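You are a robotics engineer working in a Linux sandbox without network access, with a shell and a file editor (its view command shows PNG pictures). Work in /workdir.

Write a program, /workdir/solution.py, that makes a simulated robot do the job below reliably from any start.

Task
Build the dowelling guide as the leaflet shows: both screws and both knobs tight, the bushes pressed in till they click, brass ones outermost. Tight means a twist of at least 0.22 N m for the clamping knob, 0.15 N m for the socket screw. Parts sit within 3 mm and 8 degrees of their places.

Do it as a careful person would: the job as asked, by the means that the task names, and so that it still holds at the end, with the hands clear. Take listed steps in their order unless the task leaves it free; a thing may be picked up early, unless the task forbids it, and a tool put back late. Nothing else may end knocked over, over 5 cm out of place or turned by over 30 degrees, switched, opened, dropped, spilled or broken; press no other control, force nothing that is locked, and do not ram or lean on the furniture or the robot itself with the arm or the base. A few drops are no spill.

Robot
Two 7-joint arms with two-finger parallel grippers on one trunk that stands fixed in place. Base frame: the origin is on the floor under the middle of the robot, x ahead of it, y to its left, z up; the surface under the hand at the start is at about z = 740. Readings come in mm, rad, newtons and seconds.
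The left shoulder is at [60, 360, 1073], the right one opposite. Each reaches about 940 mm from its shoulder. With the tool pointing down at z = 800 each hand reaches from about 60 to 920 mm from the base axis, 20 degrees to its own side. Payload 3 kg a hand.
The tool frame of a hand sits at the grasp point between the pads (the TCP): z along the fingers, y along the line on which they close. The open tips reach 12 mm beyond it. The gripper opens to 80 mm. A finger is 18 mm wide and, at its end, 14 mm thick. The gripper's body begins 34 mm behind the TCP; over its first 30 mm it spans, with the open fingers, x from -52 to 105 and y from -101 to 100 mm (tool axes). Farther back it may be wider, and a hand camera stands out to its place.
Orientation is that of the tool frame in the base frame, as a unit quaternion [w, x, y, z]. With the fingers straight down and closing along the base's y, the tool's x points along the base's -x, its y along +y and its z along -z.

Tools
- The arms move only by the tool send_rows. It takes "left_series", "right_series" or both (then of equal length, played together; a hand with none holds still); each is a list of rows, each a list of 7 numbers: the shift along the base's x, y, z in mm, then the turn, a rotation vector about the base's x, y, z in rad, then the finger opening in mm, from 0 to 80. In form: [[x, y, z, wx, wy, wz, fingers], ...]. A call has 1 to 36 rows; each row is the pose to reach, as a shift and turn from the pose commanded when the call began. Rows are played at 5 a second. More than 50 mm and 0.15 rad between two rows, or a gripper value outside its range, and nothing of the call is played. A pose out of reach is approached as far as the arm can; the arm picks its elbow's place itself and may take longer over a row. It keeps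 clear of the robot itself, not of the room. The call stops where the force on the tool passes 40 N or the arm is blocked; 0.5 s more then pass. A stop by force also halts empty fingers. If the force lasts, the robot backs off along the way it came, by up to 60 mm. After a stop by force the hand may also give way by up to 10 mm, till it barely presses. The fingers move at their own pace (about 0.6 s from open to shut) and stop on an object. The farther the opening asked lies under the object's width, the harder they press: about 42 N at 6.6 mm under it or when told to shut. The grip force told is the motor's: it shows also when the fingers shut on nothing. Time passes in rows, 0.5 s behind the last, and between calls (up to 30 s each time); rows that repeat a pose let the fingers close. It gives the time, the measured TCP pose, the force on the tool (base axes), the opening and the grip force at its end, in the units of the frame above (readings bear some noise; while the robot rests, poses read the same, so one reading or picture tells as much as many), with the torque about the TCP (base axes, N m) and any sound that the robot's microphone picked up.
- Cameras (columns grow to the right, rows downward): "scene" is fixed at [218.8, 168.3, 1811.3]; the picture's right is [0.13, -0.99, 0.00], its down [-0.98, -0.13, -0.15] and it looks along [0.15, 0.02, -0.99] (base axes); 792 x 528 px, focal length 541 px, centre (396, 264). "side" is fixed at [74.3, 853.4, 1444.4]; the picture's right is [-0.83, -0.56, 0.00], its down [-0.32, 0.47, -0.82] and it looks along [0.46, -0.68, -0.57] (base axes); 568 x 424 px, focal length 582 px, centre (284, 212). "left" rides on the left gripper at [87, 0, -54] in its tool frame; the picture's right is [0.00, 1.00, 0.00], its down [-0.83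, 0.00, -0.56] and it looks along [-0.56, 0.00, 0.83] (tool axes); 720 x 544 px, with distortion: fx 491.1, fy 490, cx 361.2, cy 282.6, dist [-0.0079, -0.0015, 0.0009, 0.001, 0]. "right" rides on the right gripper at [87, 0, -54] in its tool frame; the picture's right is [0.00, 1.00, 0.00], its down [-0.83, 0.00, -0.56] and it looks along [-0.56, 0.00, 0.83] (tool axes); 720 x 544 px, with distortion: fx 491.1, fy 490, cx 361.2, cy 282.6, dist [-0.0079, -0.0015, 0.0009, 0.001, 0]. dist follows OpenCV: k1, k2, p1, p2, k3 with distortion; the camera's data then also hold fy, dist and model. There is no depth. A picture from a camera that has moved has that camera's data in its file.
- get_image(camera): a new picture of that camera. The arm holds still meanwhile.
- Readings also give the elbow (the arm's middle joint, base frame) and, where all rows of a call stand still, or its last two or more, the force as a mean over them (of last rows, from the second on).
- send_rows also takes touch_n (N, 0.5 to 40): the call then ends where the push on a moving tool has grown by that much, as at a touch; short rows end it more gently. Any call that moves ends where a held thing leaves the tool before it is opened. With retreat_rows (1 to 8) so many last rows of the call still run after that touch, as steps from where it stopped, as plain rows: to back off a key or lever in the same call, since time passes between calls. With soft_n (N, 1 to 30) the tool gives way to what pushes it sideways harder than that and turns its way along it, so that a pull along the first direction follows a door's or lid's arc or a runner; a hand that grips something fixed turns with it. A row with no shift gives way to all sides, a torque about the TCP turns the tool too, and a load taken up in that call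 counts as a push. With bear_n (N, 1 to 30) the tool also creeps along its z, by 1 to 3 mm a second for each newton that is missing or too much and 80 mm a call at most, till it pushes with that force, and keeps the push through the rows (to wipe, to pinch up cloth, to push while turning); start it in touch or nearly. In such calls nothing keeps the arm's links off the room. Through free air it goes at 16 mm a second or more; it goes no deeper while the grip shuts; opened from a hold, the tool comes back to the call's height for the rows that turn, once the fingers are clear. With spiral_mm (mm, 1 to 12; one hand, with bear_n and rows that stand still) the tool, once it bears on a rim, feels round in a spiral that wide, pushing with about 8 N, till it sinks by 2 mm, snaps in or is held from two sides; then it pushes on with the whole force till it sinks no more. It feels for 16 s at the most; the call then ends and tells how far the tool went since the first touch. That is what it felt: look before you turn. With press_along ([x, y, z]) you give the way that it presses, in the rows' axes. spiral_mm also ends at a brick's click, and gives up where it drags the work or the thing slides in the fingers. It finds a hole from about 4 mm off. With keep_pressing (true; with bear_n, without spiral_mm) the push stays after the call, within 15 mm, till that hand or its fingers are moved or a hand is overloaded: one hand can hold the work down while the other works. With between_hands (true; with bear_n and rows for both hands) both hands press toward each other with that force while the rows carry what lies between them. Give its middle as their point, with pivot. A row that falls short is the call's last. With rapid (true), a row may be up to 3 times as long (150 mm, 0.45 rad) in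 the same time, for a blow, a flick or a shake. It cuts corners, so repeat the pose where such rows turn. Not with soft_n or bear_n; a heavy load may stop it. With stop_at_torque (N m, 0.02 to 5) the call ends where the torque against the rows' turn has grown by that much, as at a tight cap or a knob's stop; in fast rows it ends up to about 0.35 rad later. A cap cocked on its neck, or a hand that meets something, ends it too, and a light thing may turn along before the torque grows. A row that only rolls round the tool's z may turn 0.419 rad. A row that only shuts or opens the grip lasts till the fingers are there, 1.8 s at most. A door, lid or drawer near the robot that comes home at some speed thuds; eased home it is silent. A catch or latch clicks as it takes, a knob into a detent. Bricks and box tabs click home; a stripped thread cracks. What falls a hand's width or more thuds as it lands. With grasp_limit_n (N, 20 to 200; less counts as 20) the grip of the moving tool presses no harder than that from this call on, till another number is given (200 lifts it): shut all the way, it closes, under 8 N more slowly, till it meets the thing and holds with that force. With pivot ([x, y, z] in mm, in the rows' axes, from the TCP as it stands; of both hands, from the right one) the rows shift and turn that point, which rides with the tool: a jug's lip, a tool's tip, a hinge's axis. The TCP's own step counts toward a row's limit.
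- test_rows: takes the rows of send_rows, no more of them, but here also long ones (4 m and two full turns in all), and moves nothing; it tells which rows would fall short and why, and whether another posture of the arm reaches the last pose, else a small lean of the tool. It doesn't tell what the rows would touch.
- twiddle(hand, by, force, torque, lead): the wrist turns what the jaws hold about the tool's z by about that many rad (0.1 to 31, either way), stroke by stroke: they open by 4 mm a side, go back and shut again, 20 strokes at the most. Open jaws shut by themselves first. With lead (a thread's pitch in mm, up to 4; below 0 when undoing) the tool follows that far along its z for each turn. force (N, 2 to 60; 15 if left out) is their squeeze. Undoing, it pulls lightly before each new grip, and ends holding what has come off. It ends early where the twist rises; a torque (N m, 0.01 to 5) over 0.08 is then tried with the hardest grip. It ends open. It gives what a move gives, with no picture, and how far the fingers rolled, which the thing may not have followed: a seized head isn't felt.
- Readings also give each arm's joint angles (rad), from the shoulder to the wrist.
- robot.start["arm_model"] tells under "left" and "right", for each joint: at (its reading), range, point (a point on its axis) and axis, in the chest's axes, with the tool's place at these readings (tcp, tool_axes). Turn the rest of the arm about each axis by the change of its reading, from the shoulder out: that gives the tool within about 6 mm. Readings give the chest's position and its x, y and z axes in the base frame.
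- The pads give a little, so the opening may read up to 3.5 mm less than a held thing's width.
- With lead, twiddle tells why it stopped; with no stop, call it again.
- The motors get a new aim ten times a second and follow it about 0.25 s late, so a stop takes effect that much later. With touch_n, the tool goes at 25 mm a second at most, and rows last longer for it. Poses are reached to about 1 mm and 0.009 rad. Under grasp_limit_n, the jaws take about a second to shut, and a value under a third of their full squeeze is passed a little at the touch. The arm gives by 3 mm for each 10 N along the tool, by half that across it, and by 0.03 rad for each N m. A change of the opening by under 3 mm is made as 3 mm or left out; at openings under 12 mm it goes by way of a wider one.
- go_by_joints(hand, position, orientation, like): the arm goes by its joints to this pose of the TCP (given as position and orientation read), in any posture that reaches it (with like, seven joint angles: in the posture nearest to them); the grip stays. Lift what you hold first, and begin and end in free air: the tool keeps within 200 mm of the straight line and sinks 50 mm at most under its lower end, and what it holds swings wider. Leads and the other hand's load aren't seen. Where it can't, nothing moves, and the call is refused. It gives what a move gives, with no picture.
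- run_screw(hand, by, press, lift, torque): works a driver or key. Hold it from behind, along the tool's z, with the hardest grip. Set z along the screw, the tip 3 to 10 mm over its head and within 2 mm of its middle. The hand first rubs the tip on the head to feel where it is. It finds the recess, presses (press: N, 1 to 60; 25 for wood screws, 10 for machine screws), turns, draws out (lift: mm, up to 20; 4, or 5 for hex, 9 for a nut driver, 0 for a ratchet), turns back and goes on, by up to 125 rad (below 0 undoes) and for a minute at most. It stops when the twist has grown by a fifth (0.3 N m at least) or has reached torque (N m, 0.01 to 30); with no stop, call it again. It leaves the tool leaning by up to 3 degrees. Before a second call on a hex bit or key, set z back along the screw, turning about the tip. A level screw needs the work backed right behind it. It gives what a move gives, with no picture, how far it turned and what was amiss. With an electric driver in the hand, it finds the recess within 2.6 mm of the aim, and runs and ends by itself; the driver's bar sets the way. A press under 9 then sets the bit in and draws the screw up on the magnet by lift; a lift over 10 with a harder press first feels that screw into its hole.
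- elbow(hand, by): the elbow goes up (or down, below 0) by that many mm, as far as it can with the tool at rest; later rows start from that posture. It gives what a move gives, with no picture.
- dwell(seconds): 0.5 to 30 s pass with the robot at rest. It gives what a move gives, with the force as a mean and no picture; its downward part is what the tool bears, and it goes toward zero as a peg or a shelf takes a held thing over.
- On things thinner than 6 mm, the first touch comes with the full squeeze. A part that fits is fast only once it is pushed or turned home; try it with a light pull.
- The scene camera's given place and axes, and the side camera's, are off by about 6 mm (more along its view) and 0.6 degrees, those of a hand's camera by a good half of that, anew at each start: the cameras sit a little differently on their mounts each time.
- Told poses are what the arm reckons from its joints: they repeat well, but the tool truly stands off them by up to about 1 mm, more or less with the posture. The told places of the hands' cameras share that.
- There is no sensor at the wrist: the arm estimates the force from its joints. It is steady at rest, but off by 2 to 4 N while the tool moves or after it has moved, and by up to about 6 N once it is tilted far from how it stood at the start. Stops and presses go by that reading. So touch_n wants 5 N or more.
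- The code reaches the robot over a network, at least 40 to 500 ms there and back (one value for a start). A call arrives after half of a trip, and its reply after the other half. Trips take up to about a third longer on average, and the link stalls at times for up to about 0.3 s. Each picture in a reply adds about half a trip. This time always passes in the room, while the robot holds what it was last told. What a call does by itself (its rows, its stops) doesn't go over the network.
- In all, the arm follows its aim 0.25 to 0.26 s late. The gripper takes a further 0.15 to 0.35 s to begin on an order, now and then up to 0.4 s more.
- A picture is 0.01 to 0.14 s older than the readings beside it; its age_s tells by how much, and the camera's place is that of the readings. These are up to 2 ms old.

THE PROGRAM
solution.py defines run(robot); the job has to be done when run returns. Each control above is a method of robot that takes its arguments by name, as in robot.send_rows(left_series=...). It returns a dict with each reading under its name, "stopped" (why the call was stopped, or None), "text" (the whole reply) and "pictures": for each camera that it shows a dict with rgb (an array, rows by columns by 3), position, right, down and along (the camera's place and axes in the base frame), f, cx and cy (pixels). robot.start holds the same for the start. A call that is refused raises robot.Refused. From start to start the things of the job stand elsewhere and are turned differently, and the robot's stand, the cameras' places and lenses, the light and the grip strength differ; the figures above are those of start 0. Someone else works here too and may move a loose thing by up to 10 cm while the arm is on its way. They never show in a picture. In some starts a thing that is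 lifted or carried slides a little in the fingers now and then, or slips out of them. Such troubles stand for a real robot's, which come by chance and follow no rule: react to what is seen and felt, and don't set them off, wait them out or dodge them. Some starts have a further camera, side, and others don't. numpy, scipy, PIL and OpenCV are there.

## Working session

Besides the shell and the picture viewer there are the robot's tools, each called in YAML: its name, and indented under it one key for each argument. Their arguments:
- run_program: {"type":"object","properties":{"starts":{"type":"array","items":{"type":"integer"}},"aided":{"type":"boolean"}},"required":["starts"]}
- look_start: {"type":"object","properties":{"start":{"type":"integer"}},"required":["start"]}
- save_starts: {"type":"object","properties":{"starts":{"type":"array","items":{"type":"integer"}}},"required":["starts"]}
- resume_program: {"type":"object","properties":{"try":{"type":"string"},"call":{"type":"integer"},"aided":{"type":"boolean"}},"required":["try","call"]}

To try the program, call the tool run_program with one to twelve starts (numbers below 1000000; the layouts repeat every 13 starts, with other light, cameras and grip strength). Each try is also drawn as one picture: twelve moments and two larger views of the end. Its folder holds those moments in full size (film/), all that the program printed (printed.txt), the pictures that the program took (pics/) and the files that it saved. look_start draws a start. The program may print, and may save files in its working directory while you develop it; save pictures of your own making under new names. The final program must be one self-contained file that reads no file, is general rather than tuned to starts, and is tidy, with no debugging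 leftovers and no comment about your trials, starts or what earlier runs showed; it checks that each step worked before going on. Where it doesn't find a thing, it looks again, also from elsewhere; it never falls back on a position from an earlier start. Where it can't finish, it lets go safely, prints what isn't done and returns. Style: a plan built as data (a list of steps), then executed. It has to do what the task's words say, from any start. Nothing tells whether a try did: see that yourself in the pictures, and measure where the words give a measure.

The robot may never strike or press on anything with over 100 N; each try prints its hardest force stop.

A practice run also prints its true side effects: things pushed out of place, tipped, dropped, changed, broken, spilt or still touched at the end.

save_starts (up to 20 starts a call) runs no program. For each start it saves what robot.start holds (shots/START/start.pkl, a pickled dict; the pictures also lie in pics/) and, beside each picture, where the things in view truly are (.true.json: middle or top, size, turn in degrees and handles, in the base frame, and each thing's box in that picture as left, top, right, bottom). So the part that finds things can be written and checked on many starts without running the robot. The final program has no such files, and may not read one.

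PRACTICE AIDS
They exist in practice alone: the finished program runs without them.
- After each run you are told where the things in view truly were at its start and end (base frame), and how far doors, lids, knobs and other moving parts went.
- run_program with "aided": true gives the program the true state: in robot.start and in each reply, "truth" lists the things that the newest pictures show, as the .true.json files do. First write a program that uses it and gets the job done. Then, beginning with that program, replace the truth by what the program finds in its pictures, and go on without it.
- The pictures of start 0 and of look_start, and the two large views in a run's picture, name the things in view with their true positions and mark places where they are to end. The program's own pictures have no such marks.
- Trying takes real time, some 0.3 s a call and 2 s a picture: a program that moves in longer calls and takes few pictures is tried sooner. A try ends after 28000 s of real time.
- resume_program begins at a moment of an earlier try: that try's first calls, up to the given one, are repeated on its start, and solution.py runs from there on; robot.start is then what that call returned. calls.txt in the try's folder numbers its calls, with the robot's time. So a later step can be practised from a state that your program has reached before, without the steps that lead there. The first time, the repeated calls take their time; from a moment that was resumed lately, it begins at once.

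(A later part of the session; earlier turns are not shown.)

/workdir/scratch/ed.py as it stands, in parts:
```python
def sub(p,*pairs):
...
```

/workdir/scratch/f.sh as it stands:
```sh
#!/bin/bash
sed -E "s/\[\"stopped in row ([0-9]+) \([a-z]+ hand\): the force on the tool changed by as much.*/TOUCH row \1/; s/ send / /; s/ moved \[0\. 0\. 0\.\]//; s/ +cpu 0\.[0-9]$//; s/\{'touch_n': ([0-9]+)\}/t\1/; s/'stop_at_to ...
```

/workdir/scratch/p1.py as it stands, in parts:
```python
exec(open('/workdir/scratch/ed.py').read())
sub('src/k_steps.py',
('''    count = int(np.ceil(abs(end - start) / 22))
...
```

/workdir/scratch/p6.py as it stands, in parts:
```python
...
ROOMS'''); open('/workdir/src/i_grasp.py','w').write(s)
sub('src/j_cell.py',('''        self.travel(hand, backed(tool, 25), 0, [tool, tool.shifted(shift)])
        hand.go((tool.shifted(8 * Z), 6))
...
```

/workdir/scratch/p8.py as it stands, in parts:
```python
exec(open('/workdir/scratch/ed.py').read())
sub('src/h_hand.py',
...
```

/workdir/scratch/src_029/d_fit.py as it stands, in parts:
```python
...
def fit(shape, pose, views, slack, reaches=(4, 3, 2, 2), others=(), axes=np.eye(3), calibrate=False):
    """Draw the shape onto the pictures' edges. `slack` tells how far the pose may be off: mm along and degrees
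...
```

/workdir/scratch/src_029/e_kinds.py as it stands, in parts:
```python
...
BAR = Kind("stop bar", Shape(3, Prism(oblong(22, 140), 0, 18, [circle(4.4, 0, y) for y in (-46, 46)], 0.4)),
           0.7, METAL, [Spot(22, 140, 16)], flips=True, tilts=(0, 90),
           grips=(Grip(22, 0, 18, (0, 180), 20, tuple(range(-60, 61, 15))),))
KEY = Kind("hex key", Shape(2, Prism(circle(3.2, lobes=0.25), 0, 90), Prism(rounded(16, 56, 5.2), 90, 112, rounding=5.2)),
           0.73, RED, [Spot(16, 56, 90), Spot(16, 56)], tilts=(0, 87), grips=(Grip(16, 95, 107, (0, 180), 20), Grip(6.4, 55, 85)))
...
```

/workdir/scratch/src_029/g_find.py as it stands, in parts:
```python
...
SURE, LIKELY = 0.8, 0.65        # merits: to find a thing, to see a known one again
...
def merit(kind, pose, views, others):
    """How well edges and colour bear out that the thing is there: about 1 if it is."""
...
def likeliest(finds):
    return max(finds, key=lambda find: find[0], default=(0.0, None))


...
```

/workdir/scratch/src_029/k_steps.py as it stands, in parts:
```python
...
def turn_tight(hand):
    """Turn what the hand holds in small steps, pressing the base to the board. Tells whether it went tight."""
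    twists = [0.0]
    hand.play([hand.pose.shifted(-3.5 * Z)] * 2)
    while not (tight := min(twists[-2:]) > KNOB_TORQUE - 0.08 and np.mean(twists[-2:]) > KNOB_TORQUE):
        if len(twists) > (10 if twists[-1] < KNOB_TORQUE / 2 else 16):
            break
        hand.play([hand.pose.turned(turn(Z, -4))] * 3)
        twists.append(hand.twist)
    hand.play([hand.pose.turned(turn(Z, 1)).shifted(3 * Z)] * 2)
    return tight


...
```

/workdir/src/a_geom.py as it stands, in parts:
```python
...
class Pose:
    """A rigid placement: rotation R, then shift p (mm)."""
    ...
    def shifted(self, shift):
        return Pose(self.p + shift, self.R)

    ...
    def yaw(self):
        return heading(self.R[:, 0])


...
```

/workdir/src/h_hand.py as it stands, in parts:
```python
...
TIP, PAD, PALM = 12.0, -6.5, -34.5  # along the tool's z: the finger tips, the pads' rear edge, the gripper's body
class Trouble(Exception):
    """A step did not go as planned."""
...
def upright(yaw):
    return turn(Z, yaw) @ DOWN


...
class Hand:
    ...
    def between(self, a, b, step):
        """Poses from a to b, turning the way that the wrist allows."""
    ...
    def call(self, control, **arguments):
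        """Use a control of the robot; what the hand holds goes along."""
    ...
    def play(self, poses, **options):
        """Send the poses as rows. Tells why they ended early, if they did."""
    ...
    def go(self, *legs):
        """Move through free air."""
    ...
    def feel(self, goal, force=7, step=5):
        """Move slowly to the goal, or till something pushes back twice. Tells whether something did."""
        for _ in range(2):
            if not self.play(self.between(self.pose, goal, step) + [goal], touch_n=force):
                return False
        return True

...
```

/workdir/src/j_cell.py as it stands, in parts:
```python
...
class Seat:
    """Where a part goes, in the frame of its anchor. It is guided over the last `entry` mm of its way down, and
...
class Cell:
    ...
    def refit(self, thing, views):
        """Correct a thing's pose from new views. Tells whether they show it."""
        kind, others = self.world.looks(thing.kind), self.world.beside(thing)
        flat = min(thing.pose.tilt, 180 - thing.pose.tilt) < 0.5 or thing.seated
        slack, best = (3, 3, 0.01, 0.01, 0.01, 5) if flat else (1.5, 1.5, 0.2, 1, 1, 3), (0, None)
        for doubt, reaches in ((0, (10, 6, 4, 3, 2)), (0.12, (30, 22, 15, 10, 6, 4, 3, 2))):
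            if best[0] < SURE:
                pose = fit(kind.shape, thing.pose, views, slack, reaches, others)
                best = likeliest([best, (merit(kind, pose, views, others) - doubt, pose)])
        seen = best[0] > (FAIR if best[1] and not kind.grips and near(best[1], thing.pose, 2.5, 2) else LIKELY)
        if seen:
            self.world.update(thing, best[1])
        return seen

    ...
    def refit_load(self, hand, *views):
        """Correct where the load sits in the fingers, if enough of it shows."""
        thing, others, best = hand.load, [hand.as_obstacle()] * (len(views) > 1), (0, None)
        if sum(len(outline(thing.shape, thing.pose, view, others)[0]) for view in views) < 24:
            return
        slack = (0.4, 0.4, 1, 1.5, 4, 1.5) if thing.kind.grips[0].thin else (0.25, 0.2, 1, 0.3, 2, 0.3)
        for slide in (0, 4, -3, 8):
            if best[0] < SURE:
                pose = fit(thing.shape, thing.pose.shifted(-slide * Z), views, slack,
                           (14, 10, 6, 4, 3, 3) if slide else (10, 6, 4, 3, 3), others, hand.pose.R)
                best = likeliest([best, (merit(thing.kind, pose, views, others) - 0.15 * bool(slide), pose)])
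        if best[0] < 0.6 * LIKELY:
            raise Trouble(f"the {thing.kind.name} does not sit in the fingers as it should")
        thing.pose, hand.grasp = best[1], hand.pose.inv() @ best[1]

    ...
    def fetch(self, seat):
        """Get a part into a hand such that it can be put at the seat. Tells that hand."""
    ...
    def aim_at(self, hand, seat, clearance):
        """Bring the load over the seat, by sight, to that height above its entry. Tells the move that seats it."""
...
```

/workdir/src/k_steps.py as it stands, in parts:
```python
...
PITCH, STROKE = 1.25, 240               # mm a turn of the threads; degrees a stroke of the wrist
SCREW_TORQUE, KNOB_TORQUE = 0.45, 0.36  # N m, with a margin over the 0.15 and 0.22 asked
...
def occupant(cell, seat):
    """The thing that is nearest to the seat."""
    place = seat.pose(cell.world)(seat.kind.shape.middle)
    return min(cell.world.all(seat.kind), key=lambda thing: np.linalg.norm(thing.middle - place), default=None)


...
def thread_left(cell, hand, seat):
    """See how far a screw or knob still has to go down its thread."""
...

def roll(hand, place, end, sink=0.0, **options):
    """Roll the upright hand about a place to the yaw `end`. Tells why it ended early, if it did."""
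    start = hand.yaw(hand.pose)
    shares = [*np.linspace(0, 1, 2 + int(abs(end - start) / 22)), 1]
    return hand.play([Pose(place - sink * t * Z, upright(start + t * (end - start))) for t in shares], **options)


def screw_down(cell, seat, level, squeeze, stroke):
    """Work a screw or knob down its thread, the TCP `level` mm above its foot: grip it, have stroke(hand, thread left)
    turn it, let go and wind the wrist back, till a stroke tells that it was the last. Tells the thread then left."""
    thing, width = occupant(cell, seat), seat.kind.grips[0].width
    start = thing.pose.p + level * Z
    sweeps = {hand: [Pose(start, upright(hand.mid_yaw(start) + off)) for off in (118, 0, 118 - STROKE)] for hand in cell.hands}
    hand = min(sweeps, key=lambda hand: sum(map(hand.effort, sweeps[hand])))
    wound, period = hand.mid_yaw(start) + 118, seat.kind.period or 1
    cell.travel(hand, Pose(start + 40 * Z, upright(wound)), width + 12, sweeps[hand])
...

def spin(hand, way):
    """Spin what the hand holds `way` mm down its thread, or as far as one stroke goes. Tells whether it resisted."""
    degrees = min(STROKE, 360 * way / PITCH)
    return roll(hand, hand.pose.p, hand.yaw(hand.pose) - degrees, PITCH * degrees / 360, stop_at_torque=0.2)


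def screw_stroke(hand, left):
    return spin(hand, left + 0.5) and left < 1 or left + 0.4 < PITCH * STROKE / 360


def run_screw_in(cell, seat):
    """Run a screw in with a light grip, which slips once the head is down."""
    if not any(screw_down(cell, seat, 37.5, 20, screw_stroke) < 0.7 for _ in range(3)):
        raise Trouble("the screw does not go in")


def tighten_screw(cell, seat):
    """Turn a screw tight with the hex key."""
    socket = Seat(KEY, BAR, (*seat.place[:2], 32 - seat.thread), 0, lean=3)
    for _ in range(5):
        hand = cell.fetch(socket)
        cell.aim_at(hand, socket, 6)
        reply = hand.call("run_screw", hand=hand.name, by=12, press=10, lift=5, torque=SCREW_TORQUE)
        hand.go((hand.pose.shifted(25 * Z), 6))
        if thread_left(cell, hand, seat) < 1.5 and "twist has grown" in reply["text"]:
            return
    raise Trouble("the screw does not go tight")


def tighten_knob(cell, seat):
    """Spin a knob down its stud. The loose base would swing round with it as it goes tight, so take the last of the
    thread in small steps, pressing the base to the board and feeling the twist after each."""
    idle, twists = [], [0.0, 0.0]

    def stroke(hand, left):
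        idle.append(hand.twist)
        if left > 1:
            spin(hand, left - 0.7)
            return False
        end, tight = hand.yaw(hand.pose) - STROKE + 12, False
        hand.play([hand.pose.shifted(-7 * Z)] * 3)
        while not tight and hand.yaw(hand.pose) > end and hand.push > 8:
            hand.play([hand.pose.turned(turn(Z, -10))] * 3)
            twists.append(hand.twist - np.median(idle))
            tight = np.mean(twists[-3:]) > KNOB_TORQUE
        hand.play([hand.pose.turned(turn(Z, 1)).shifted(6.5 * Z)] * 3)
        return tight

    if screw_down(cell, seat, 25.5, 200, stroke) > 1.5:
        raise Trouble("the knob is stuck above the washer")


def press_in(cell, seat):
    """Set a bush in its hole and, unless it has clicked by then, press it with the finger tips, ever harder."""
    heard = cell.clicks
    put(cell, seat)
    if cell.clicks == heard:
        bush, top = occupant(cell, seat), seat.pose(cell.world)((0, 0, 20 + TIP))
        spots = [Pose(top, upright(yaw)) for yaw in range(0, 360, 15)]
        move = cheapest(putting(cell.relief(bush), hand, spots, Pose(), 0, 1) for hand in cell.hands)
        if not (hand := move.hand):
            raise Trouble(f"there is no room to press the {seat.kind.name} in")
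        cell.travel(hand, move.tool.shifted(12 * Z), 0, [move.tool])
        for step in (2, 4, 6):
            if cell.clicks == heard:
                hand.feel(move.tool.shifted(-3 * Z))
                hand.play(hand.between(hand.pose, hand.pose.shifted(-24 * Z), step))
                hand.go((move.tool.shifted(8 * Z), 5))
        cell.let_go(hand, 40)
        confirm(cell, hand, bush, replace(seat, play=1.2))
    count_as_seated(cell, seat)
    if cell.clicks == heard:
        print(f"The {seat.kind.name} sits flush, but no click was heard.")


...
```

```bash
cd /workdir; grep -h " run_ " runs/031_start*/trace.txt | cut -c1-420 | head -24; grep -h -B1 -A6 "snap" runs/031_start66/trace.txt | scratch/f.sh 200 | head -50
```

```text
   #337 638.8 run_ r 0 {'by': 12, 'press': 10, 'lift': 5, 'torque': 0.45} p[555.2, 99.9, 901.1] F[0.9, 0.0, 0.5] T0.12 w16.0 ['turned: 0.332', 'stopped: the twist has grown']
   #346 669.0 run_ r 0 {'by': 12, 'press': 10, 'lift': 5, 'torque': 0.45} p[573.8, 9.8, 901.2] F[0.1, -0.1, 0.5] T0.14 w16.0 ['turned: 0.349', 'stopped: the twist has grown']
   #302 683.7 run_ r 0 {'by': 12, 'press': 10, 'lift': 5, 'torque': 0.45} p[508.6, 70.0, 901.7] F[0.0, -2.3, 2.4] T0.0 w15.9 ['turned: 2.793', 'stopped: the bit has found no recess']
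   #311 708.4 run_ r 0 {'by': 12, 'press': 10, 'lift': 5, 'torque': 0.45} p[509.1, 69.1, 901.4] F[-0.3, -0.2, 0.7] T0.12 w15.9 ['turned: 0.087', 'stopped: the twist has grown']
   #320 741.4 run_ r 0 {'by': 12, 'press': 10, 'lift': 5, 'torque': 0.45} p[508.9, 160.8, 901.2] F[-0.6, -2.0, 2.4] T0.07 w15.9 ['turned: 1.728', 'stopped: the twist has grown']
   #362 758.4 run_ r 0 {'by': 12, 'press': 10, 'lift': 5, 'torque': 0.45} p[560.9, -131.0, 899.8] F[1.9, 1.1, 1.1] T-0.07 w16.0 ['turned: 3.054', 'stopped: the twist has grown']
   #371 792.6 run_ r 0 {'by': 12, 'press': 10, 'lift': 5, 'torque': 0.45} p[563.9, -37.5, 899.8] F[1.6, 0.6, -0.4] T-0.08 w16.0 ['turned: 0.332', 'stopped: the twist has grown']
   #314 572.0 run_ r 0 {'by': 12, 'press': 10, 'lift': 5, 'torque': 0.45} p[557.9, 19.2, 900.8] F[-1.4, -1.3, 0.8] T-0.01 w16.1 ['turned: 0.838', 'stopped: the twist has grown']
   #323 602.1 run_ r 0 {'by': 12, 'press': 10, 'lift': 5, 'torque': 0.45} p[557.3, 110.4, 900.6] F[1.0, -0.9, -1.2] T-0.01 w16.1 ['turned: 0.349', 'stopped: the twist has grown']
   #360 728.9 run_ r 0 {'by': 12, 'press': 10, 'lift': 5, 'torque': 0.45} p[560.1, 12.7, 899.5] F[-1.1, 1.0, 1.2] T-0.06 w16.1 ['turned: 1.396', 'stopped: the twist has grown']
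   #369 760.3 run_ r 0 {'by': 12, 'press': 10, 'lift': 5, 'torque': 0.45} p[559.5, -78.8, 899.5] F[0.1, 1.7, -0.9] T0.08 w16.1 ['turned: 0.349', 'stopped: the twist has grown']
   #262 481.2 run_ r 0 {'by': 12, 'press': 10, 'lift': 5, 'torque': 0.45} p[609.0, 9.7, 898.9] F[1.5, -1.4, 3.8] T-0.03 w16.0 ['turned: 0.349', 'stopped: the twist has grown']
   #271 508.1 run_ r 0 {'by': 12, 'press': 10, 'lift': 5, 'torque': 0.45} p[609.4, -82.7, 898.5] F[0.4, -0.7, 2.4] T-0.06 w16.0 ['turned: 0.349', 'stopped: the twist has grown']
   #443 885.5 run_ r 0 {'by': 12, 'press': 10, 'lift': 5, 'torque': 0.45} p[556.4, -31.1, 898.8] F[0.5, 0.5, -1.1] T-0.19 w16.0 ['turned: 0.087', 'stopped: the twist has grown']
   #452 957.1 run_ r 0 {'by': 12, 'press': 10, 'lift': 5, 'torque': 0.45} p[559.8, 62.2, 900.2] F[-0.4, -1.1, -2.0] T-0.06 w16.0 ['turned: 0.332', 'stopped: the bit has found no recess']
   #461 979.5 run_ r 0 {'by': 12, 'press': 10, 'lift': 5, 'torque': 0.45} p[564.0, 60.0, 898.3] F[-0.1, -1.2, 0.2] T-0.18 w16.0 ['turned: 0.855', 'stopped: the twist has grown']
   #268 543.7 run_ r 0 {'by': 12, 'press': 10, 'lift': 5, 'torque': 0.45} p[605.2, -132.1, 900.4] F[3.1, -0.3, -0.1] T0.16 w16.0 ['turned: 0.332', 'stopped: the twist has grown']
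   #277 576.0 run_ r 0 {'by': 12, 'press': 10, 'lift': 5, 'torque': 0.45} p[606.1, -40.6, 900.3] F[2.0, 0.1, -0.5] T0.12 w16.0 ['turned: 0.349', 'stopped: the twist has grown']
   #902 1469.5 r 2 t7 p[526.8, -7.3, 833.1] F[0.0, -0.8, 0.9] T0.11 w0.0 TOUCH row 2
   #903 1472.2 r 12  p[528.0, -7.7, 831.9] F[-0.1, 0.5, 3.6] T0.19 w0.3 ['heard: snap', 'stopped in row 11 (right hand): the force on the tool passed its limit at 44 N (the readings are from after the
   #904 1473.4 r 3  p[526.5, -6.6, 839.4] F[0.0, 0.6, 0.3] T0.08 w0.0 
   #905 1474.8 r 1  p[526.5, -6.6, 839.5] F[0.0, 0.6, 0.2] T0.09 w40.0 
   #906 1476.4 r 5  p[526.2, -7.0, 884.5] F[1.9, -0.3, -0.8] T0.06 w40.0 
   #907 pic 156 right confirm
refit True base [538.2  50.3 788. ] yaw 9.7 tilt 0.0 err[-0.8  0.3 -0. ] yaw -80.0 tilt 0 moved [ 0.2  0.2 -0. ] [0.98]
refit True guide plate [518.3  47.2 805. ] yaw -170.3 tilt 0.0 err[-0.7  0.2 -0. ] yaw -80.0 tilt 0 moved [-0.  0. -0.] [1.04]
--
   #958 1564.0 l 2 t7 p[522.3, 30.2, 833.5] F[1.3, -0.5, 1.7] T0.09 w0.0 TOUCH row 2
   #959 1566.6 l 12  p[523.5, 30.2, 832.6] F[-1.0, -0.8, 1.3] T0.29 w1.6 ['heard: snap', 'stopped in row 11 (left hand): the force on the tool passed its limit at 44 N (the readings are from after the
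   #960 1567.8 l 3  p[521.9, 30.4, 838.6] F[1.9, -1.0, -1.4] T-0.19 w0.0 
   #961 1569.0 l 1  p[521.9, 30.5, 838.6] F[1.9, -0.9, -1.4] T-0.19 w40.0 
   #962 1570.6 l 5  p[521.8, 30.8, 884.2] F[1.4, -0.5, -0.5] T0.08 w40.0 
   #963 pic 168 left confirm
refit True base [538.6  50.6 788. ] yaw 9.5 tilt 0.0 err[-0.4  0.6 -0. ] yaw -80.0 tilt 0 moved [-0.1 -0.1 -0. ] [1.06]
refit True guide plate [518.7  47.2 805. ] yaw -170.5 tilt 0.0 err[-0.3  0.2 -0. ] yaw -80.0 tilt 0 moved [-0.  0. -0.] [1.11]
--
   #998 1623.5 l 18  p[516.0, 64.9, 843.5] F[-0.4, 1.4, 0.8] T-0.09 w0.0 
   #999 1625.0 l 4 t7 p[517.1, 64.8, 833.1] F[0.6, -0.3, -0.3] T-0.02 w0.0 ['heard: snap', "stopped in row 4 (left hand): the force on the tool changed by as much as was asked
   #1000 1626.0 l 2 t7 p[517.2, 64.8, 832.5] F[1.3, -1.4, 0.3] T-0.07 w0.0 TOUCH row 2
   #1001 1628.5 l 12  p[518.7, 64.8, 832.5] F[2.2, 0.5, 2.7] T0.0 w0.0 ['stopped in row 10 (left hand): the force on the tool passed its limit at 44 N (the readings are from after the stop)
   #1002 1629.7 l 3  p[515.6, 65.2, 838.6] F[2.2, 0.7, -0.9] T0.01 w0.0 
   #1003 1631.1 l 1  p[515.6, 65.2, 839.1] F[1.1, 2.1, -0.4] T0.14 w40.0 
   #1004 1632.7 l 5  p[515.9, 64.9, 884.4] F[1.6, -0.8, -1.0] T-0.07 w40.0 
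   #1005 pic 177 left confirm
--
   #1028 1666.8 l 2 t7 p[510.2, 101.3, 833.7] F[-0.6, 1.5, 0.5] T0.08 w0.0 TOUCH row 2
   #1029 1669.2 l 12  p[510.9, 101.2, 833.1] F[2.1, -0.7, -1.0] T-0.14 w9.9 ['heard: snap', 'stopped in row 10 (left hand): the force on the tool passed its limit at 45 N (the readings are from after 
   #1030 1670.4 l 3  p[510.7, 101.4, 838.5] F[-0.2, 0.6, -0.3] T-0.01 w0.0 
   #1031 1671.7 l 1  p[510.7, 101.4, 838.5] F[-0.1, 0.5, -0.2] T-0.02 w40.0 
   #1032 1673.3 l 5  p[510.4, 101.5, 883.4] F[1.4, -0.6, -0.9] T0.02 w40.0 
   #1033 pic 183 left confirm
refit True base [538.9  49.9 788. ] yaw 9.4 tilt 0.0 err[-0.1 -0.1 -0. ] yaw -80.0 tilt 0 moved [ 0.2 -0.3  0. ] [1.01]
refit True guide plate [519.   46.9 805. ] yaw -170.6 tilt 0.0 err[ 0.  -0.1 -0. ] yaw -80.0 tilt 0 moved [-0.   0.1  0. ] [1.16]
```

```bash
cd /workdir; cat src/d_fit.py src/g_find.py
```

```text
# ---------------------------------------------------------------- fitting shapes to pictures

def shown(points, view, others):
    """Which points the view shows, past the other things."""
    keep = view.sees(points)
    for other in others:
        local = other.pose.inv()
        keep[keep] = ~other.shape.screens(local(points[keep]), local(view.pose.p))
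    return keep


def outline(shape, pose, view, others=()):
    """The shape's edge points that the view shows: their places, pixels and normals in the picture."""
    points, tangents = shape.edges(pose.inv()(view.pose.p))
    points, tangents = pose(points), tangents @ pose.R.T
    pixels = view.project(points)
    ahead = view.project(points + tangents) - pixels
    keep = shown(points, view, others) & (np.linalg.norm(ahead, axis=1) * view.depth(points) > 0.25 * view.focal[0])
    return points[keep], pixels[keep], unit(ahead[keep])[:, ::-1] * (1, -1)


def fit(shape, pose, views, slack, reaches=(4, 3, 2, 2), others=(), axes=np.eye(3), calibrate=False):
    """Draw the shape onto the pictures' edges. `slack` tells how far the pose may be off: mm along and degrees
    about the given axes. With `calibrate`, the mount of the views' camera is fitted as well."""
    start = pose
    stiffness = 1 / np.r_[slack[:3], np.radians(slack[3:]), [4] * 3, [0.01] * 3] ** 2
    for reach in reaches:
        middle = pose(shape.middle)
        rows, offsets, weights = [np.zeros((0, 12))], [[]], [[]]
        for view in views:
            points, pixels, normals = outline(shape, pose, view, others)
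            if len(points) < 8:
                continue
            offset, contrast = view.edges_near(pixels, normals, reach)
            local = (points - view.pose.p) @ view.pose.R
            slope = normals * view.focal / local[:, 2:]
            slope = np.column_stack([slope, -(slope * local[:, :2]).sum(1) / local[:, 2]])
            pull = slope @ view.pose.R.T
            rows.append(np.hstack([pull @ axes, np.cross(points - middle, pull) @ axes, -slope, -np.cross(local, slope)]))
            offsets.append(offset)
            weights.append(np.minimum(contrast / 0.3, 1) ** 2 * min(1, 60 / len(points)))
        size = 12 if calibrate else 6
        rows, offsets, weights = np.vstack(rows)[:, :size], np.concatenate(offsets), np.concatenate(weights)
        moved = np.r_[(middle - start(shape.middle)) @ axes, rotvec(pose.R @ start.R.T) @ axes, views[0].mount]
        step = np.zeros(size)
        for scale in (reach, reach / 2, reach / 4, reach / 5):
            trusted = rows.T * weights / (1 + ((offsets - rows @ step) / scale) ** 2)
            step = np.linalg.solve(trusted @ rows + np.diag(stiffness[:size]),
                                   trusted @ offsets - (stiffness * moved)[:size])
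        pose = pose.turned(rot(axes @ step[3:6]), middle).shifted(axes @ step[:3])
        if calibrate:
            for view in views:
                view.remount(moved[6:] + step[6:])
    return pose


def agreement(shape, pose, views, others=()):
    """The share of the shape's edges that the pictures bear out, from 0 to 1. Edges of all directions count alike."""
    marks, counts = np.zeros(4), np.full(4, 1e-3)
    for view in views:
        points, pixels, normals = outline(shape, pose, view, others)
        if len(points) >= 8:
            tolerance = max(1.0, 0.25 * view.focal[0] / view.depth(points).mean())
            offset, contrast = view.edges_near(pixels, normals, 2 * tolerance)
            direction = np.round(np.arctan2(normals[:, 1], normals[:, 0]) * 4 / np.pi).astype(int) % 4
            marks += np.bincount(direction, np.minimum(contrast / 0.3, 1) * np.exp(-0.5 * (offset / tolerance) ** 2), 4)
            counts += np.bincount(direction, minlength=4)
    return float(np.average((marks / counts) ** 0.5, weights=np.minimum(counts, counts.sum() / 10)) ** 2)


# ---------------------------------------------------------------- finding things

SURE, LIKELY = 0.8, 0.65        # merits: to find a thing, to see a known one again
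FAIR, DOUBTFUL = 0.48, 0.3      # to see a large one just where it was, to look closer


def merit(kind, pose, views, others):
    """How well edges and colour bear out that the thing is there: about 1 if it is."""
    points, matches = pose(kind.shape.sample), []
    for view in views:
        showing = ~kind.shape.hides(kind.shape.sample, pose.inv()(view.pose.p)) & shown(points, view, others)
        if showing.any():
            matches.extend(kind.paint.match(view.tints(points[showing])))
    return agreement(kind.shape, pose, views, others) / kind.clarity * min(1, sum(matches) / (0.35 * len(matches) + 1))


def facing(views, point, most=4):
    """Some of the views that show the point, from directions as different as can be."""
    left = sorted((view for view in views if view.sees(point[None], 20)[0]), key=lambda view: view.depth(point))
    chosen = left[:1]
    while len(chosen) < min(most, len(left)):
        chosen.append(max(left, key=lambda view: min(angle(view.pose.p - point, other.pose.p - point) for other in chosen)))
    return chosen


def attitudes(kind, tilt, yaw):
    """The ways that a thing may be turned at this tilt. A long one is known to lie at about the yaw."""
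    step = min(15.0, 230 / kind.shape.radius)
    if kind.shape.radius > 40:
        yaws, spins = [yaw + flip + off for flip in (0, 180) for off in np.arange(-5, 5.1, step)], [0]
    else:
        yaws = np.linspace(0, 360, 1 + int(360 / step * np.sin(np.radians(tilt))), endpoint=False)
        spins = np.arange(0, kind.period, step) if kind.period else [0]
    return [turn(Z, yaw) @ turn(Y, tilt) @ turn(Z, spin) for yaw in yaws for spin in spins]


def likeliest(finds):
    return max(finds, key=lambda find: find[0], default=(0.0, None))


def settle(kind, pose, views, ground, others):
    """Fit a thing to the views, flat on the ground if that does about as well. Tells the merit and the pose."""
    lean = 12 if kind.tumbles else 2 if kind.grips else 0.01
    pose = fit(kind.shape, pose, views, (3, 3, 2 if kind.grips else 0.01, lean, lean, 10), (6, 4, 3, 2), others)
    worth = merit(kind, pose, views, others)
    if kind.grips and min(pose.tilt, 180 - pose.tilt) < 12 and worth > DOUBTFUL:
        flat = pose.turned(swing(pose.axis, Z * np.sign(pose.axis[2])), pose(kind.shape.middle))
        drop = ground.gap(flat(kind.shape.sample), 1)
        if abs(drop) < 5:
            flat = fit(kind.shape, flat.shifted(-drop * Z), views, (2, 2, 0.01, 0.01, 0.01, 5), (5, 3, 2), others)
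            if (flat_worth := merit(kind, flat, views, others)) > worth - 0.07:
                return flat_worth + 0.02, flat
    return worth, pose


def search(kind, place, yaw, tilts, views, ground, others):
    """The best pose, and its merit, for a thing whose spot lies within about 10 mm of the place."""
    shape = kind.shape
    views = facing(views, place)
    if len(views) < 2:
        return 0.0, None
    around = ground.at(place + np.pad(lattice(*[np.linspace(-25, 25, 7)] * 2), ((0, 0), (0, 0), (0, 1))))
    levels = np.arange(around.min(), around.max() + 1.6, 3)[:12] if kind.grips else [np.median(around)]
    if kind is KEY:
        levels = np.r_[levels, TABLE + 14]
    shifts = lattice(np.arange(-10, 11, 2), np.arange(-10, 11, 2), np.subtract(levels, levels[0])).reshape(-1, 3)
    anchor = kind.landmark
    maps, guesses = [EdgeMap(view, place, shape.radius + np.linalg.norm(anchor - shape.middle) + 20) for view in views], []
    for R in (R for tilt in tilts for R in attitudes(kind, tilt, yaw)):
        pose = Pose((*(place - R @ anchor)[:2], levels[0] - (shape.sample @ R[2]).min()), R)
        total, count = np.zeros(len(shifts)), 10
        for view, edges in zip(views, maps):
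            _, pixels, normals = outline(shape, pose, view)
            total += edges.total(pixels, normals, view.project(pose(anchor) + shifts) - view.project(pose(anchor)))
            count += len(pixels)
        guesses.append((total.max() / count, pose.shifted(shifts[total.argmax()])))
    return likeliest(settle(kind, pose, views, ground, others) for _, pose in sorted(guesses, key=lambda guess: -guess[0])[:3])


def peaks(share, weight, width, length, most):
    """Where a map (cells of 2 mm) shows a patch of this size: how clearly, the cell, and the patch's yaw."""
    border = 4 + 0.1 * width
    ticks = np.arange(-int(np.hypot(width, length) / 4 + border), int(np.hypot(width, length) / 4 + border) + 1) * 2.0
    yaws, responses = np.arange(0, 180, max(4, 400 // length) if length > width else 180), []
    for yaw in yaws:
        x, y = np.moveaxis(np.abs(lattice(ticks, ticks) @ turn(Z, yaw)[:2, :2]), -1, 0)
        outside = np.maximum(x - width / 2, y - length / 2) if length > width else np.hypot(x, y) - width / 2
        core, ring = outside <= 0, (outside > 2) * (outside <= 2 + border) * np.where(x < width / 2, length / width, 1)
        responses.append(cv2.filter2D(share.astype(np.float32), -1, core / core.sum() - ring / ring.sum()))
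    best, found = np.max(responses, 0) * weight, []
    while len(found) < most and best.max() > 0.08:
        cell = np.unravel_index(best.argmax(), best.shape)
        found.append((best[cell], cell, yaws[np.argmax([response[cell] for response in responses])]))
        cv2.circle(best, cell[::-1], int(4 + length / 5), 0, -1)
    return found


class Survey:
    """Brings the world up to date from pairs of views that cover the work place."""

    def __init__(self, world, centre, pairs):
        self.world, self.centre, self.views = world, centre, [view for pair in pairs for view in pair]
        self.plan = Relief.ground_plan(2)
        clouds = [stereo(*pair) for pair in pairs]
        self.scan, points = consensus(clouds), np.vstack(clouds)
        self.sheets = leaning_sheets(points[np.abs(Relief(self.scan).at(points, 0) - points[:, 2]) < 12])

    def run(self):
        """Keep what is still there, and search for the rest. Tells the doubtful finds, likeliest first."""
        world = self.world
        world.clutter = self.sheets
        for thing in list(world.things):
            if not thing.seated and not self.shows(thing):
                world.lose(thing)
        for kind in world.missing():
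            self.find(kind, False)
        doubts = [doubt for kind in world.missing() for doubt in self.find(kind, True)]
        self.mark_clutter()
        return [Thing(kind, pose) for _, kind, pose in sorted(doubts, key=lambda doubt: -doubt[0])]

    def shows(self, thing):
        """Whether a thing is where it was, or as good as."""
        kind, views, others = self.world.looks(thing.kind), facing(self.views, thing.middle), self.world.beside(thing)
        if not views or merit(kind, thing.pose, views, others) > SURE:
            return bool(views)
        worth, pose = settle(kind, thing.pose, views, self.world.ground(), others)
        if worth > (SURE if kind.grips else LIKELY):
            self.world.update(thing, pose)
        return thing.pose is pose

    def mark_clutter(self):
        """Clutter is what the scan shows beyond the known things and the fringes that stereo gives them."""
        self.world.clutter = self.sheets
        known = self.world.relief().heights
        blobs = ndimage.label(self.scan > cv2.dilate(known, disc(6)) + 9)[0]
        real = np.unique(blobs[self.scan > cv2.dilate(known, disc(24)) + 9])
        self.world.clutter = np.maximum(self.sheets, self.scan * np.isin(blobs, real))

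    def painted(self, paint, surface, where):
        """For these cells of the surface: the share of the views that show the colour there."""
        points, total, count = np.dstack([self.plan, surface])[where], np.zeros(where.sum()), np.full(where.sum(), 0.3)
        for view in self.views:
            seen = np.flatnonzero(view.sees(points))
            for part in np.array_split(seen, 1 + len(seen) // 30000) if len(seen) else ():
                total[part] += paint.match(view.tints(points[part]))
            count[seen] += 1
        share = np.zeros(where.shape)
        share[where] = total / count
        return share

    def hints(self, kind, spot, ground, thorough):
        """Places and yaws where the thing may be: patches of its colour, and bumps that nothing explains."""
        floor, tops = ground.at(self.plan), self.world.relief().at(self.plan, 3)
        off = np.abs(self.plan - self.centre[:2])
        near = (off < (340, 420)).all(-1) & (self.sheets[::2, ::2] <= TABLE)
        weight = near * (tops < floor + 8) * np.where((off < (240, 280)).all(-1), 1, 0.6)
        bumps = np.clip((self.scan[::2, ::2] - tops - 3) / 10, 0, 1)
        share = self.painted(kind.paint, floor + spot.height, near)
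        found = peaks(share * (bumps if spot.bump else 1), weight, spot.width, spot.length, kind.count + 3)
        if thorough and kind.tumbles:
            found[1:1] = peaks(bumps * (0.3 + share), weight, 1.3 * kind.shape.radius, 1.3 * kind.shape.radius, 3)
        places = [(self.centre, 0)] * (kind is BOARD)
        for _, cell, yaw in found:
            if all(np.linalg.norm(self.plan[cell] - place[:2]) > 7 for place, _ in places):
                places.append((np.r_[self.plan[cell], floor[cell] + spot.height], yaw))
        return places

    def find(self, kind, thorough):
        """Add the things of a kind that are clearly seen. Tells the doubtful finds with their merits."""
        world, ground, looks, doubts = self.world, self.world.ground(), self.world.looks(kind), []
        for place, yaw in (hint for spot in looks.spots for hint in self.hints(looks, spot, ground, thorough)):
            worth, pose = search(looks, place, yaw, kind.all_tilts if thorough else kind.tilts, self.views, ground, world.beside())
            if worth > SURE and world.vacant(kind, pose):
                world.add(kind, pose)
            elif worth > DOUBTFUL:
                doubts.append((worth, kind, pose))
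            if kind not in world.missing():
                return []
        return doubts
```

```bash
cd /workdir; cp -r src scratch/src_031; cat > /tmp/e1.py <<'EOF'
exec(open('/workdir/scratch/ed.py').read())
sub('src/k_steps.py',
(('def roll(hand','def screw_down'),'''def roll(hand, place, end, sink=0.0):
    """Roll the upright hand about a place to the yaw `end`, sinking by so many mm."""
    start = hand.yaw(hand.pose)
    shares = [*np.linspace(0, 1, 2 + int(abs(end - start) / 22)), 1]
    hand.play([Pose(place - sink * t * Z, upright(start + t * (end - start))) for t in shares])


'''),
(('def spin(hand','def run_screw_in'),'''def spin(hand, way):
    """Spin what the hand holds `way` mm down its thread, or as far as one stroke goes."""
    degrees = min(STROKE, 360 * way / PITCH)
    roll(hand, hand.pose.p, hand.yaw(hand.pose) - degrees, PITCH * degrees / 360)


def screw_stroke(hand, left):
    spin(hand, left + 0.5)
    return left + 0.4 < PITCH * STROKE / 360


'''),
(('def tighten_screw','def tighten_knob'),'''def tighten_screw(cell, seat):
    """Turn a screw with the hex key till it has resisted twice, the second time almost at once."""
    socket, resisted = Seat(KEY, BAR, (*seat.place[:2], 32 - seat.thread), 0, lean=3), False
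    for _ in range(8):
        hand = cell.fetch(socket)
        cell.aim_at(hand, socket, 6)
        reply = hand.call("run_screw", hand=hand.name, by=12, press=10, lift=5, torque=SCREW_TORQUE)
        hand.go((hand.pose.shifted(25 * Z), 6))
        if thread_left(cell, hand, seat) < 1.5 and "twist has grown" in reply["text"]:
            if resisted and reply["turned"] < 0.6:
                return
            resisted = True
    raise Trouble("the screw does not go tight")


'''),
('''            twists.append(hand.twist - np.median(idle))
            tight = np.mean(twists[-3:]) > KNOB_TORQUE''','''            twists.append(hand.twist)
            tight = len(twists) > 2 and np.mean(twists[-3:]) - np.median(idle + twists[:-5]) > KNOB_TORQUE'''),
('idle, twists = [], [0.0, 0.0]','idle, twists = [], []'),
('''        bush, top = occupant(cell, seat), seat.pose(cell.world)((0, 0, 20 + TIP))
''','''        bush, top = occupant(cell, seat), seat.pose(cell.world)((0, -3 * np.sign(seat.place[1]), 20 + TIP))
'''),
('''            if cell.clicks == heard:
                hand.feel(move.tool.shifted(-3 * Z))
                hand.play(hand.between(hand.pose, hand.pose.shifted(-24 * Z), step))
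                hand.go((move.tool.shifted(8 * Z), 5))
''','''            hand.feel(move.tool.shifted(-3 * Z))
            if cell.clicks == heard:
                hand.play(hand.between(hand.pose, hand.pose.shifted(-24 * Z), step))
            hand.go((move.tool.shifted(8 * Z), 5))
            if cell.clicks > heard:
                break
'''))
sub('src/j_cell.py',
('''            if best[0] < SURE:
                pose = fit(kind.shape, thing.pose, views, slack, reaches, others)''','''            if best[0] < (SURE if kind.grips else 0.6):
                pose = fit(kind.shape, thing.pose, views, slack, reaches, others)'''),
(('        slack = (0.4, 0.4, 1, 1.5, 4, 1.5) if','        if best[0] < 0.6 * LIKELY'),'''        firm = (0.4, 0.4, 1, 1.5, 4, 1.5) if thing.kind.grips[0].thin else (0.25, 0.2, 1, 0.3, 2, 0.3)
        for doubt, slide, slack in ((0, 0, firm), (0.06, 0, (0.4, 0.4, 1, 4, 4, 3)), (0.15, 4, firm), (0.15, -3, firm), (0.15, 8, firm)):
            if best[0] < SURE:
                pose = fit(thing.shape, thing.pose.shifted(-slide * Z), views, slack,
                           (14, 10, 6, 4, 3, 3) if slide else (10, 6, 4, 3, 3), others, hand.pose.R)
                best = likeliest([best, (merit(thing.kind, pose, views, others) - doubt, pose)])
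'''))
EOF
python3 /tmp/e1.py; grep -h "^refit_load" runs/031_start*/trace.txt | awk '{print $2}' | sort | uniq -c; grep -h "^refit_load" runs/031_start*/trace.txt | grep -E "\[0\.[0-7][0-9]?(,|\])" | cut -c1-190 | head -40
```

```text
      1 RAISED
     36 brass
     27 guide
     60 hex
     49 knob
     83 socket
     48 spacer
     22 steel
     25 stop
     51 washer
refit_load knob [473.3 245.9 814.3] yaw 21.6 tilt 3.5 err[-0.7 -0.1 -0.7] yaw -98.0 tilt 0 grasp [-1.5  0.7 11.4] rot 11.7  [0.79, 0.6, 0.77, 0.29] cpu 0.0
refit_load knob [504.1 131.2 842. ] yaw -50.6 tilt 1.9 err[ 0.1  1.2 -1. ] yaw -171.0 tilt 3 grasp [-1.2 -0.2 11.1] rot 10.5  [0.67, 0.7, 0.68, 0.28] cpu 0.0
refit_load brass bush [526.7  -6.3 824.7] yaw 54.6 tilt 0.8 err[-0.3  0.7 -0.3] yaw -36.0 tilt 1 grasp [-0.2 -0.1 15.4] rot 1.3  [0.56, 0.25, 0.51, 0.09] cpu 0.0
refit_load steel bush [440.1  11.8 975.4] yaw -0.7 tilt 91.6 err[ 0.1 -2.2  0.4] yaw -179.0 tilt 91 grasp [-0.1 -0.1 11.4] rot 179.0  [0.76, 0.7, 0.4, 0.5] cpu 0.1
refit_load brass bush [510.5 100.1 824.6] yaw 24.2 tilt 0.4 err[-0.5  0.1 -0.4] yaw -87.0 tilt 1 grasp [ 2.5 -0.  14.3] rot 0.7  [0.64, 0.31, 0.35, 0.16] cpu 0.1
refit_load washer [462.9  28.7 859.5] yaw -89.2 tilt 1.4 err[-0.1 -0.3 -1.5] yaw -177.0 tilt 2 grasp [0.4 0.6 8.1] rot 7.4  [0.78, 0.7, 0.49, 0.06] cpu 0.0
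refit_load knob [645.8  -1.1 805. ] yaw 11.7 tilt 45.0 err[-1.2 -1.1 -0. ] yaw -104.0 tilt 49 grasp [ 6.2 -0.  12.5] rot 50.1  [0.57, 0.32, 0.57, 0.34] cpu 0.1
refit_load knob [380.6 -17.5 818. ] yaw 21.2 tilt 48.5 err[-0.4 -1.5  1. ] yaw -108.0 tilt 52 grasp [-7.2  0.2 11.6] rot 22.0  [0.53, 0.54, 0.6, 0.51] cpu 0.0
refit_load knob [463.1  28.2 866.4] yaw 120.0 tilt 0.7 err[ 2.1 -0.8  0.4] yaw 2.0 tilt 7 grasp [-7.3  0.3 10.6] rot 21.1  [0.49, 0.3, 0.46, 0.19] cpu 0.0
refit_load knob [462.7  28.9 841.8] yaw 120.6 tilt 0.4 err[ 1.7 -1.1  0.8] yaw 3.0 tilt 7 grasp [-7.3  0.5 11. ] rot 21.1  [0.45, 0.26, 0.34, 0.23] cpu 0.1
refit_load socket screw [ 672.4 -141.9  798.6] yaw 172.7 tilt 89.7 err[0.4 0.1 0.6] yaw -99.0 tilt 82 grasp [ 0.  -0.2 10.1] rot 90.0  [0.74, 0.71, 0.72, 0.16] cpu 0.0
refit_load washer [516.6   2.7 860.6] yaw -136.1 tilt 0.7 err[-0.4  0.7 -0.4] yaw 125.0 tilt 1 grasp [ 0.2 -0.3  8.6] rot 6.8  [0.72, 0.27, 0.72, 0.06] cpu 0.0
refit_load brass bush [ 512.8 -136.6  824.7] yaw 73.1 tilt 0.3 err[-0.2 -0.6  0.7] yaw -23.0 tilt 1 grasp [-1.4 -0.2 13.5] rot 8.9  [0.67, 0.27, 0.7, 0.22] cpu 0.0
refit_load knob [509.1 -23.  860.6] yaw 0.1 tilt 0.2 err[-0.9  0.  -0.4] yaw 60.0 tilt 0 grasp [ 0.4 -0.  16. ] rot 0.2  [0.44, 0.89, 0.45, 0.89] cpu 0.0
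refit_load brass bush [509.4   8.6 862.5] yaw 74.6 tilt 2.7 err[ 0.4 -0.4 -0.5] yaw -23.0 tilt 2 grasp [ 0.3 -0.  14.2] rot 1.1  [0.78, 0.31, 0.24, 0.23] cpu 0.0
refit_load brass bush [510.    7.8 824.5] yaw 74.5 tilt 0.7 err[ 0.  -0.2 -0.5] yaw -23.0 tilt 1 grasp [ 0.3  0.1 14.1] rot 1.9  [0.51, 0.17, 0.3, 0.1] cpu 0.0
refit_load socket screw [556.1 -80.4 868.3] yaw 164.4 tilt 0.4 err[ 0.1 -0.4 -0.7] yaw -92.0 tilt 1 grasp [ 0.3  0.9 17.2] rot 0.8  [0.5, 0.93, 0.48, 0.3] cpu 0.0
refit_load brass bush [449.9 133.6 811.3] yaw -120.5 tilt 1.2 err[-0.1 -0.4  0.3] yaw -80.0 tilt 0 grasp [ 0.2  0.4 15. ] rot 1.1  [0.79, 0.28, 0.78, 0.22] cpu 0.0
refit_load brass bush [511.1 -85.8 824.7] yaw -121.6 tilt 0.4 err[ 0.1 -0.8 -0.3] yaw -81.0 tilt 1 grasp [ 0.2  0.7 15. ] rot 1.6  [0.53, 0.16, 0.31, 0.11] cpu 0.0
refit_load steel bush [512.9 -50.2 862.4] yaw -16.7 tilt 0.2 err[-0.1  0.8 -0.6] yaw -98.0 tilt 1 grasp [-0.  -0.3 14.2] rot 0.8  [0.77, 0.42, 0.3, 0.16] cpu 0.0
refit_load steel bush [513.8 -14.  863.5] yaw -76.5 tilt 0.3 err[-0.2 -0.  -0.5] yaw 2.0 tilt 1 grasp [-1.2 -0.  15. ] rot 7.0  [0.78, 0.25, 0.78, 0.2] cpu 0.1
refit_load spacer [419.   77.9 813.5] yaw 31.7 tilt 1.6 err[-0.  -1.1  0.5] yaw 122.0 tilt 0 grasp [ 0.4 -0.6  4.7] rot 2.0  [0.45, 0.21, 0.44, 0.17] cpu 0.0
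refit_load spacer [563.   50.9 864.8] yaw 0.1 tilt 0.6 err[ 0.  -1.1  0.8] yaw 90.0 tilt 1 grasp [ 0.2 -1.   4.1] rot 2.3  [0.74, 0.28, 0.75, 0.31] cpu 0.0
refit_load spacer [562.2  50.4 840.1] yaw 0.1 tilt 0.2 err[ 0.2 -0.6  1.1] yaw 90.0 tilt 2 grasp [ 0.  -1.1  3.7] rot 2.3  [0.76, 0.23, 0.69, 0.33] cpu 0.0
refit_load spacer [ 408.8 -233.1  813.3] yaw 4.7 tilt 0.7 err[0.8 0.9 0.3] yaw -175.0 tilt 0 grasp [ 0.3 -0.4  4.4] rot 0.8  [0.7, 0.16, 0.69, 0.19] cpu 0.0
refit_load spacer [ 562.  -121.6  863.5] yaw 0.1 tilt 0.1 err[1.  0.4 0.5] yaw -180.0 tilt 1 grasp [ 0.3 -0.5  5.5] rot 0.8  [0.59, 0.61, 0.18, 0.28] cpu 0.0
refit_load spacer [ 559.9 -120.1  840.2] yaw -0.1 tilt 0.4 err[-0.1  0.9  0.2] yaw -180.0 tilt 1 grasp [ 0.2 -0.5  4.4] rot 0.9  [0.69, 0.22, 0.68, 0.27] cpu 0.0
refit_load stop bar [702.4  41.8 798.3] yaw 177.3 tilt 16.1 err[ 1.4 -0.2  0.3] yaw -92.0 tilt 179 grasp [-42.8   0.2  16.2] rot 0.5  [0.56, 0.56, 0.54, 0.24] cpu 0.0
refit_load stop bar [559.3  14.4 862.3] yaw -180.0 tilt 0.3 err[ 1.3 -0.6  0.3] yaw -90.0 tilt 165 grasp [-42.8   0.2  16.3] rot 0.5  [0.56, 0.55, 0.61, 0.24] cpu 0.0
refit_load stop bar [558.7  13.9 792. ] yaw 179.7 tilt 1.4 err[ 0.7 -1.1  0. ] yaw -90.0 tilt 165 grasp [-42.8   0.4  15.6] rot 0.8  [0.65, 0.65, 0.66, 0.39] cpu 0.0
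refit_load washer [519.9 106.2 859.1] yaw -113.9 tilt 0.7 err[-0.1 -1.8 -0.9] yaw 154.0 tilt 2 grasp [-1.7 -0.   7.4] rot 13.9  [0.61, 0.6, 0.34, 0.13] cpu 0.0
refit_load washer [598.1 200.4 817.1] yaw -3.4 tilt 0.5 err[ 0.1 -0.6  0.1] yaw -90.0 tilt 0 grasp [0.1 0.3 7. ] rot 0.5  [0.75, 0.25, 0.51, 0.37] cpu 0.0
refit_load knob [493.7 -63.4 865.3] yaw -9.6 tilt 1.5 err[-0.3 -0.4 -0.7] yaw -10.0 tilt 1 grasp [-1.5 -0.3 10.8] rot 14.1  [0.63, 0.67, 0.64, 0.36] cpu 0.0
refit_load knob [492.1 -63.5 842.1] yaw -9.5 tilt 0.7 err[ 0.1 -0.5  0.1] yaw -10.0 tilt 1 grasp [-1.3 -0.3 10.5] rot 13.3  [0.7, 0.67, 0.74, 0.32] cpu 0.0
refit_load brass bush [440.4  11.  974.4] yaw -1.4 tilt 93.5 err[ 0.4 -1.   0.4] yaw 178.0 tilt 91 grasp [-0.  -0.1 10.8] rot 178.1  [0.79, 0.7, 0.33, 0.38] cpu 0.1
refit_load spacer [383.   49.  813.3] yaw 23.6 tilt 0.5 err[-2.  -0.   0.3] yaw 113.0 tilt 0 grasp [-0.3  0.1  4.3] rot 7.9  [0.61, 0.12, 0.28, 0.16] cpu 0.0
refit_load spacer [559.2  -0.1 864.5] yaw 88.4 tilt 1.8 err[-0.8 -1.1  1.5] yaw 178.0 tilt 1 grasp [-0.4  0.5  3.4] rot 9.6  [0.65, 0.15, 0.72, 0.15] cpu 0.0
refit_load spacer [559.7  -0.3 840. ] yaw 89.6 tilt 0.2 err[-0.3 -0.3  1. ] yaw 179.0 tilt 2 grasp [-0.5  0.5  3.6] rot 9.8  [0.76, 0.31, 0.54, 0.18] cpu 0.0
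refit_load washer [560.1   1.  855.6] yaw -106.2 tilt 5.4 err[-0.9  0.  -1.4] yaw 156.0 tilt 1 grasp [ 0.3  0.4 10.5] rot 4.6  [0.49, 0.72, 0.37, 0.32] cpu 0.0
refit_load RAISED [0.3, 0.23, 0.26, 0.1]
```

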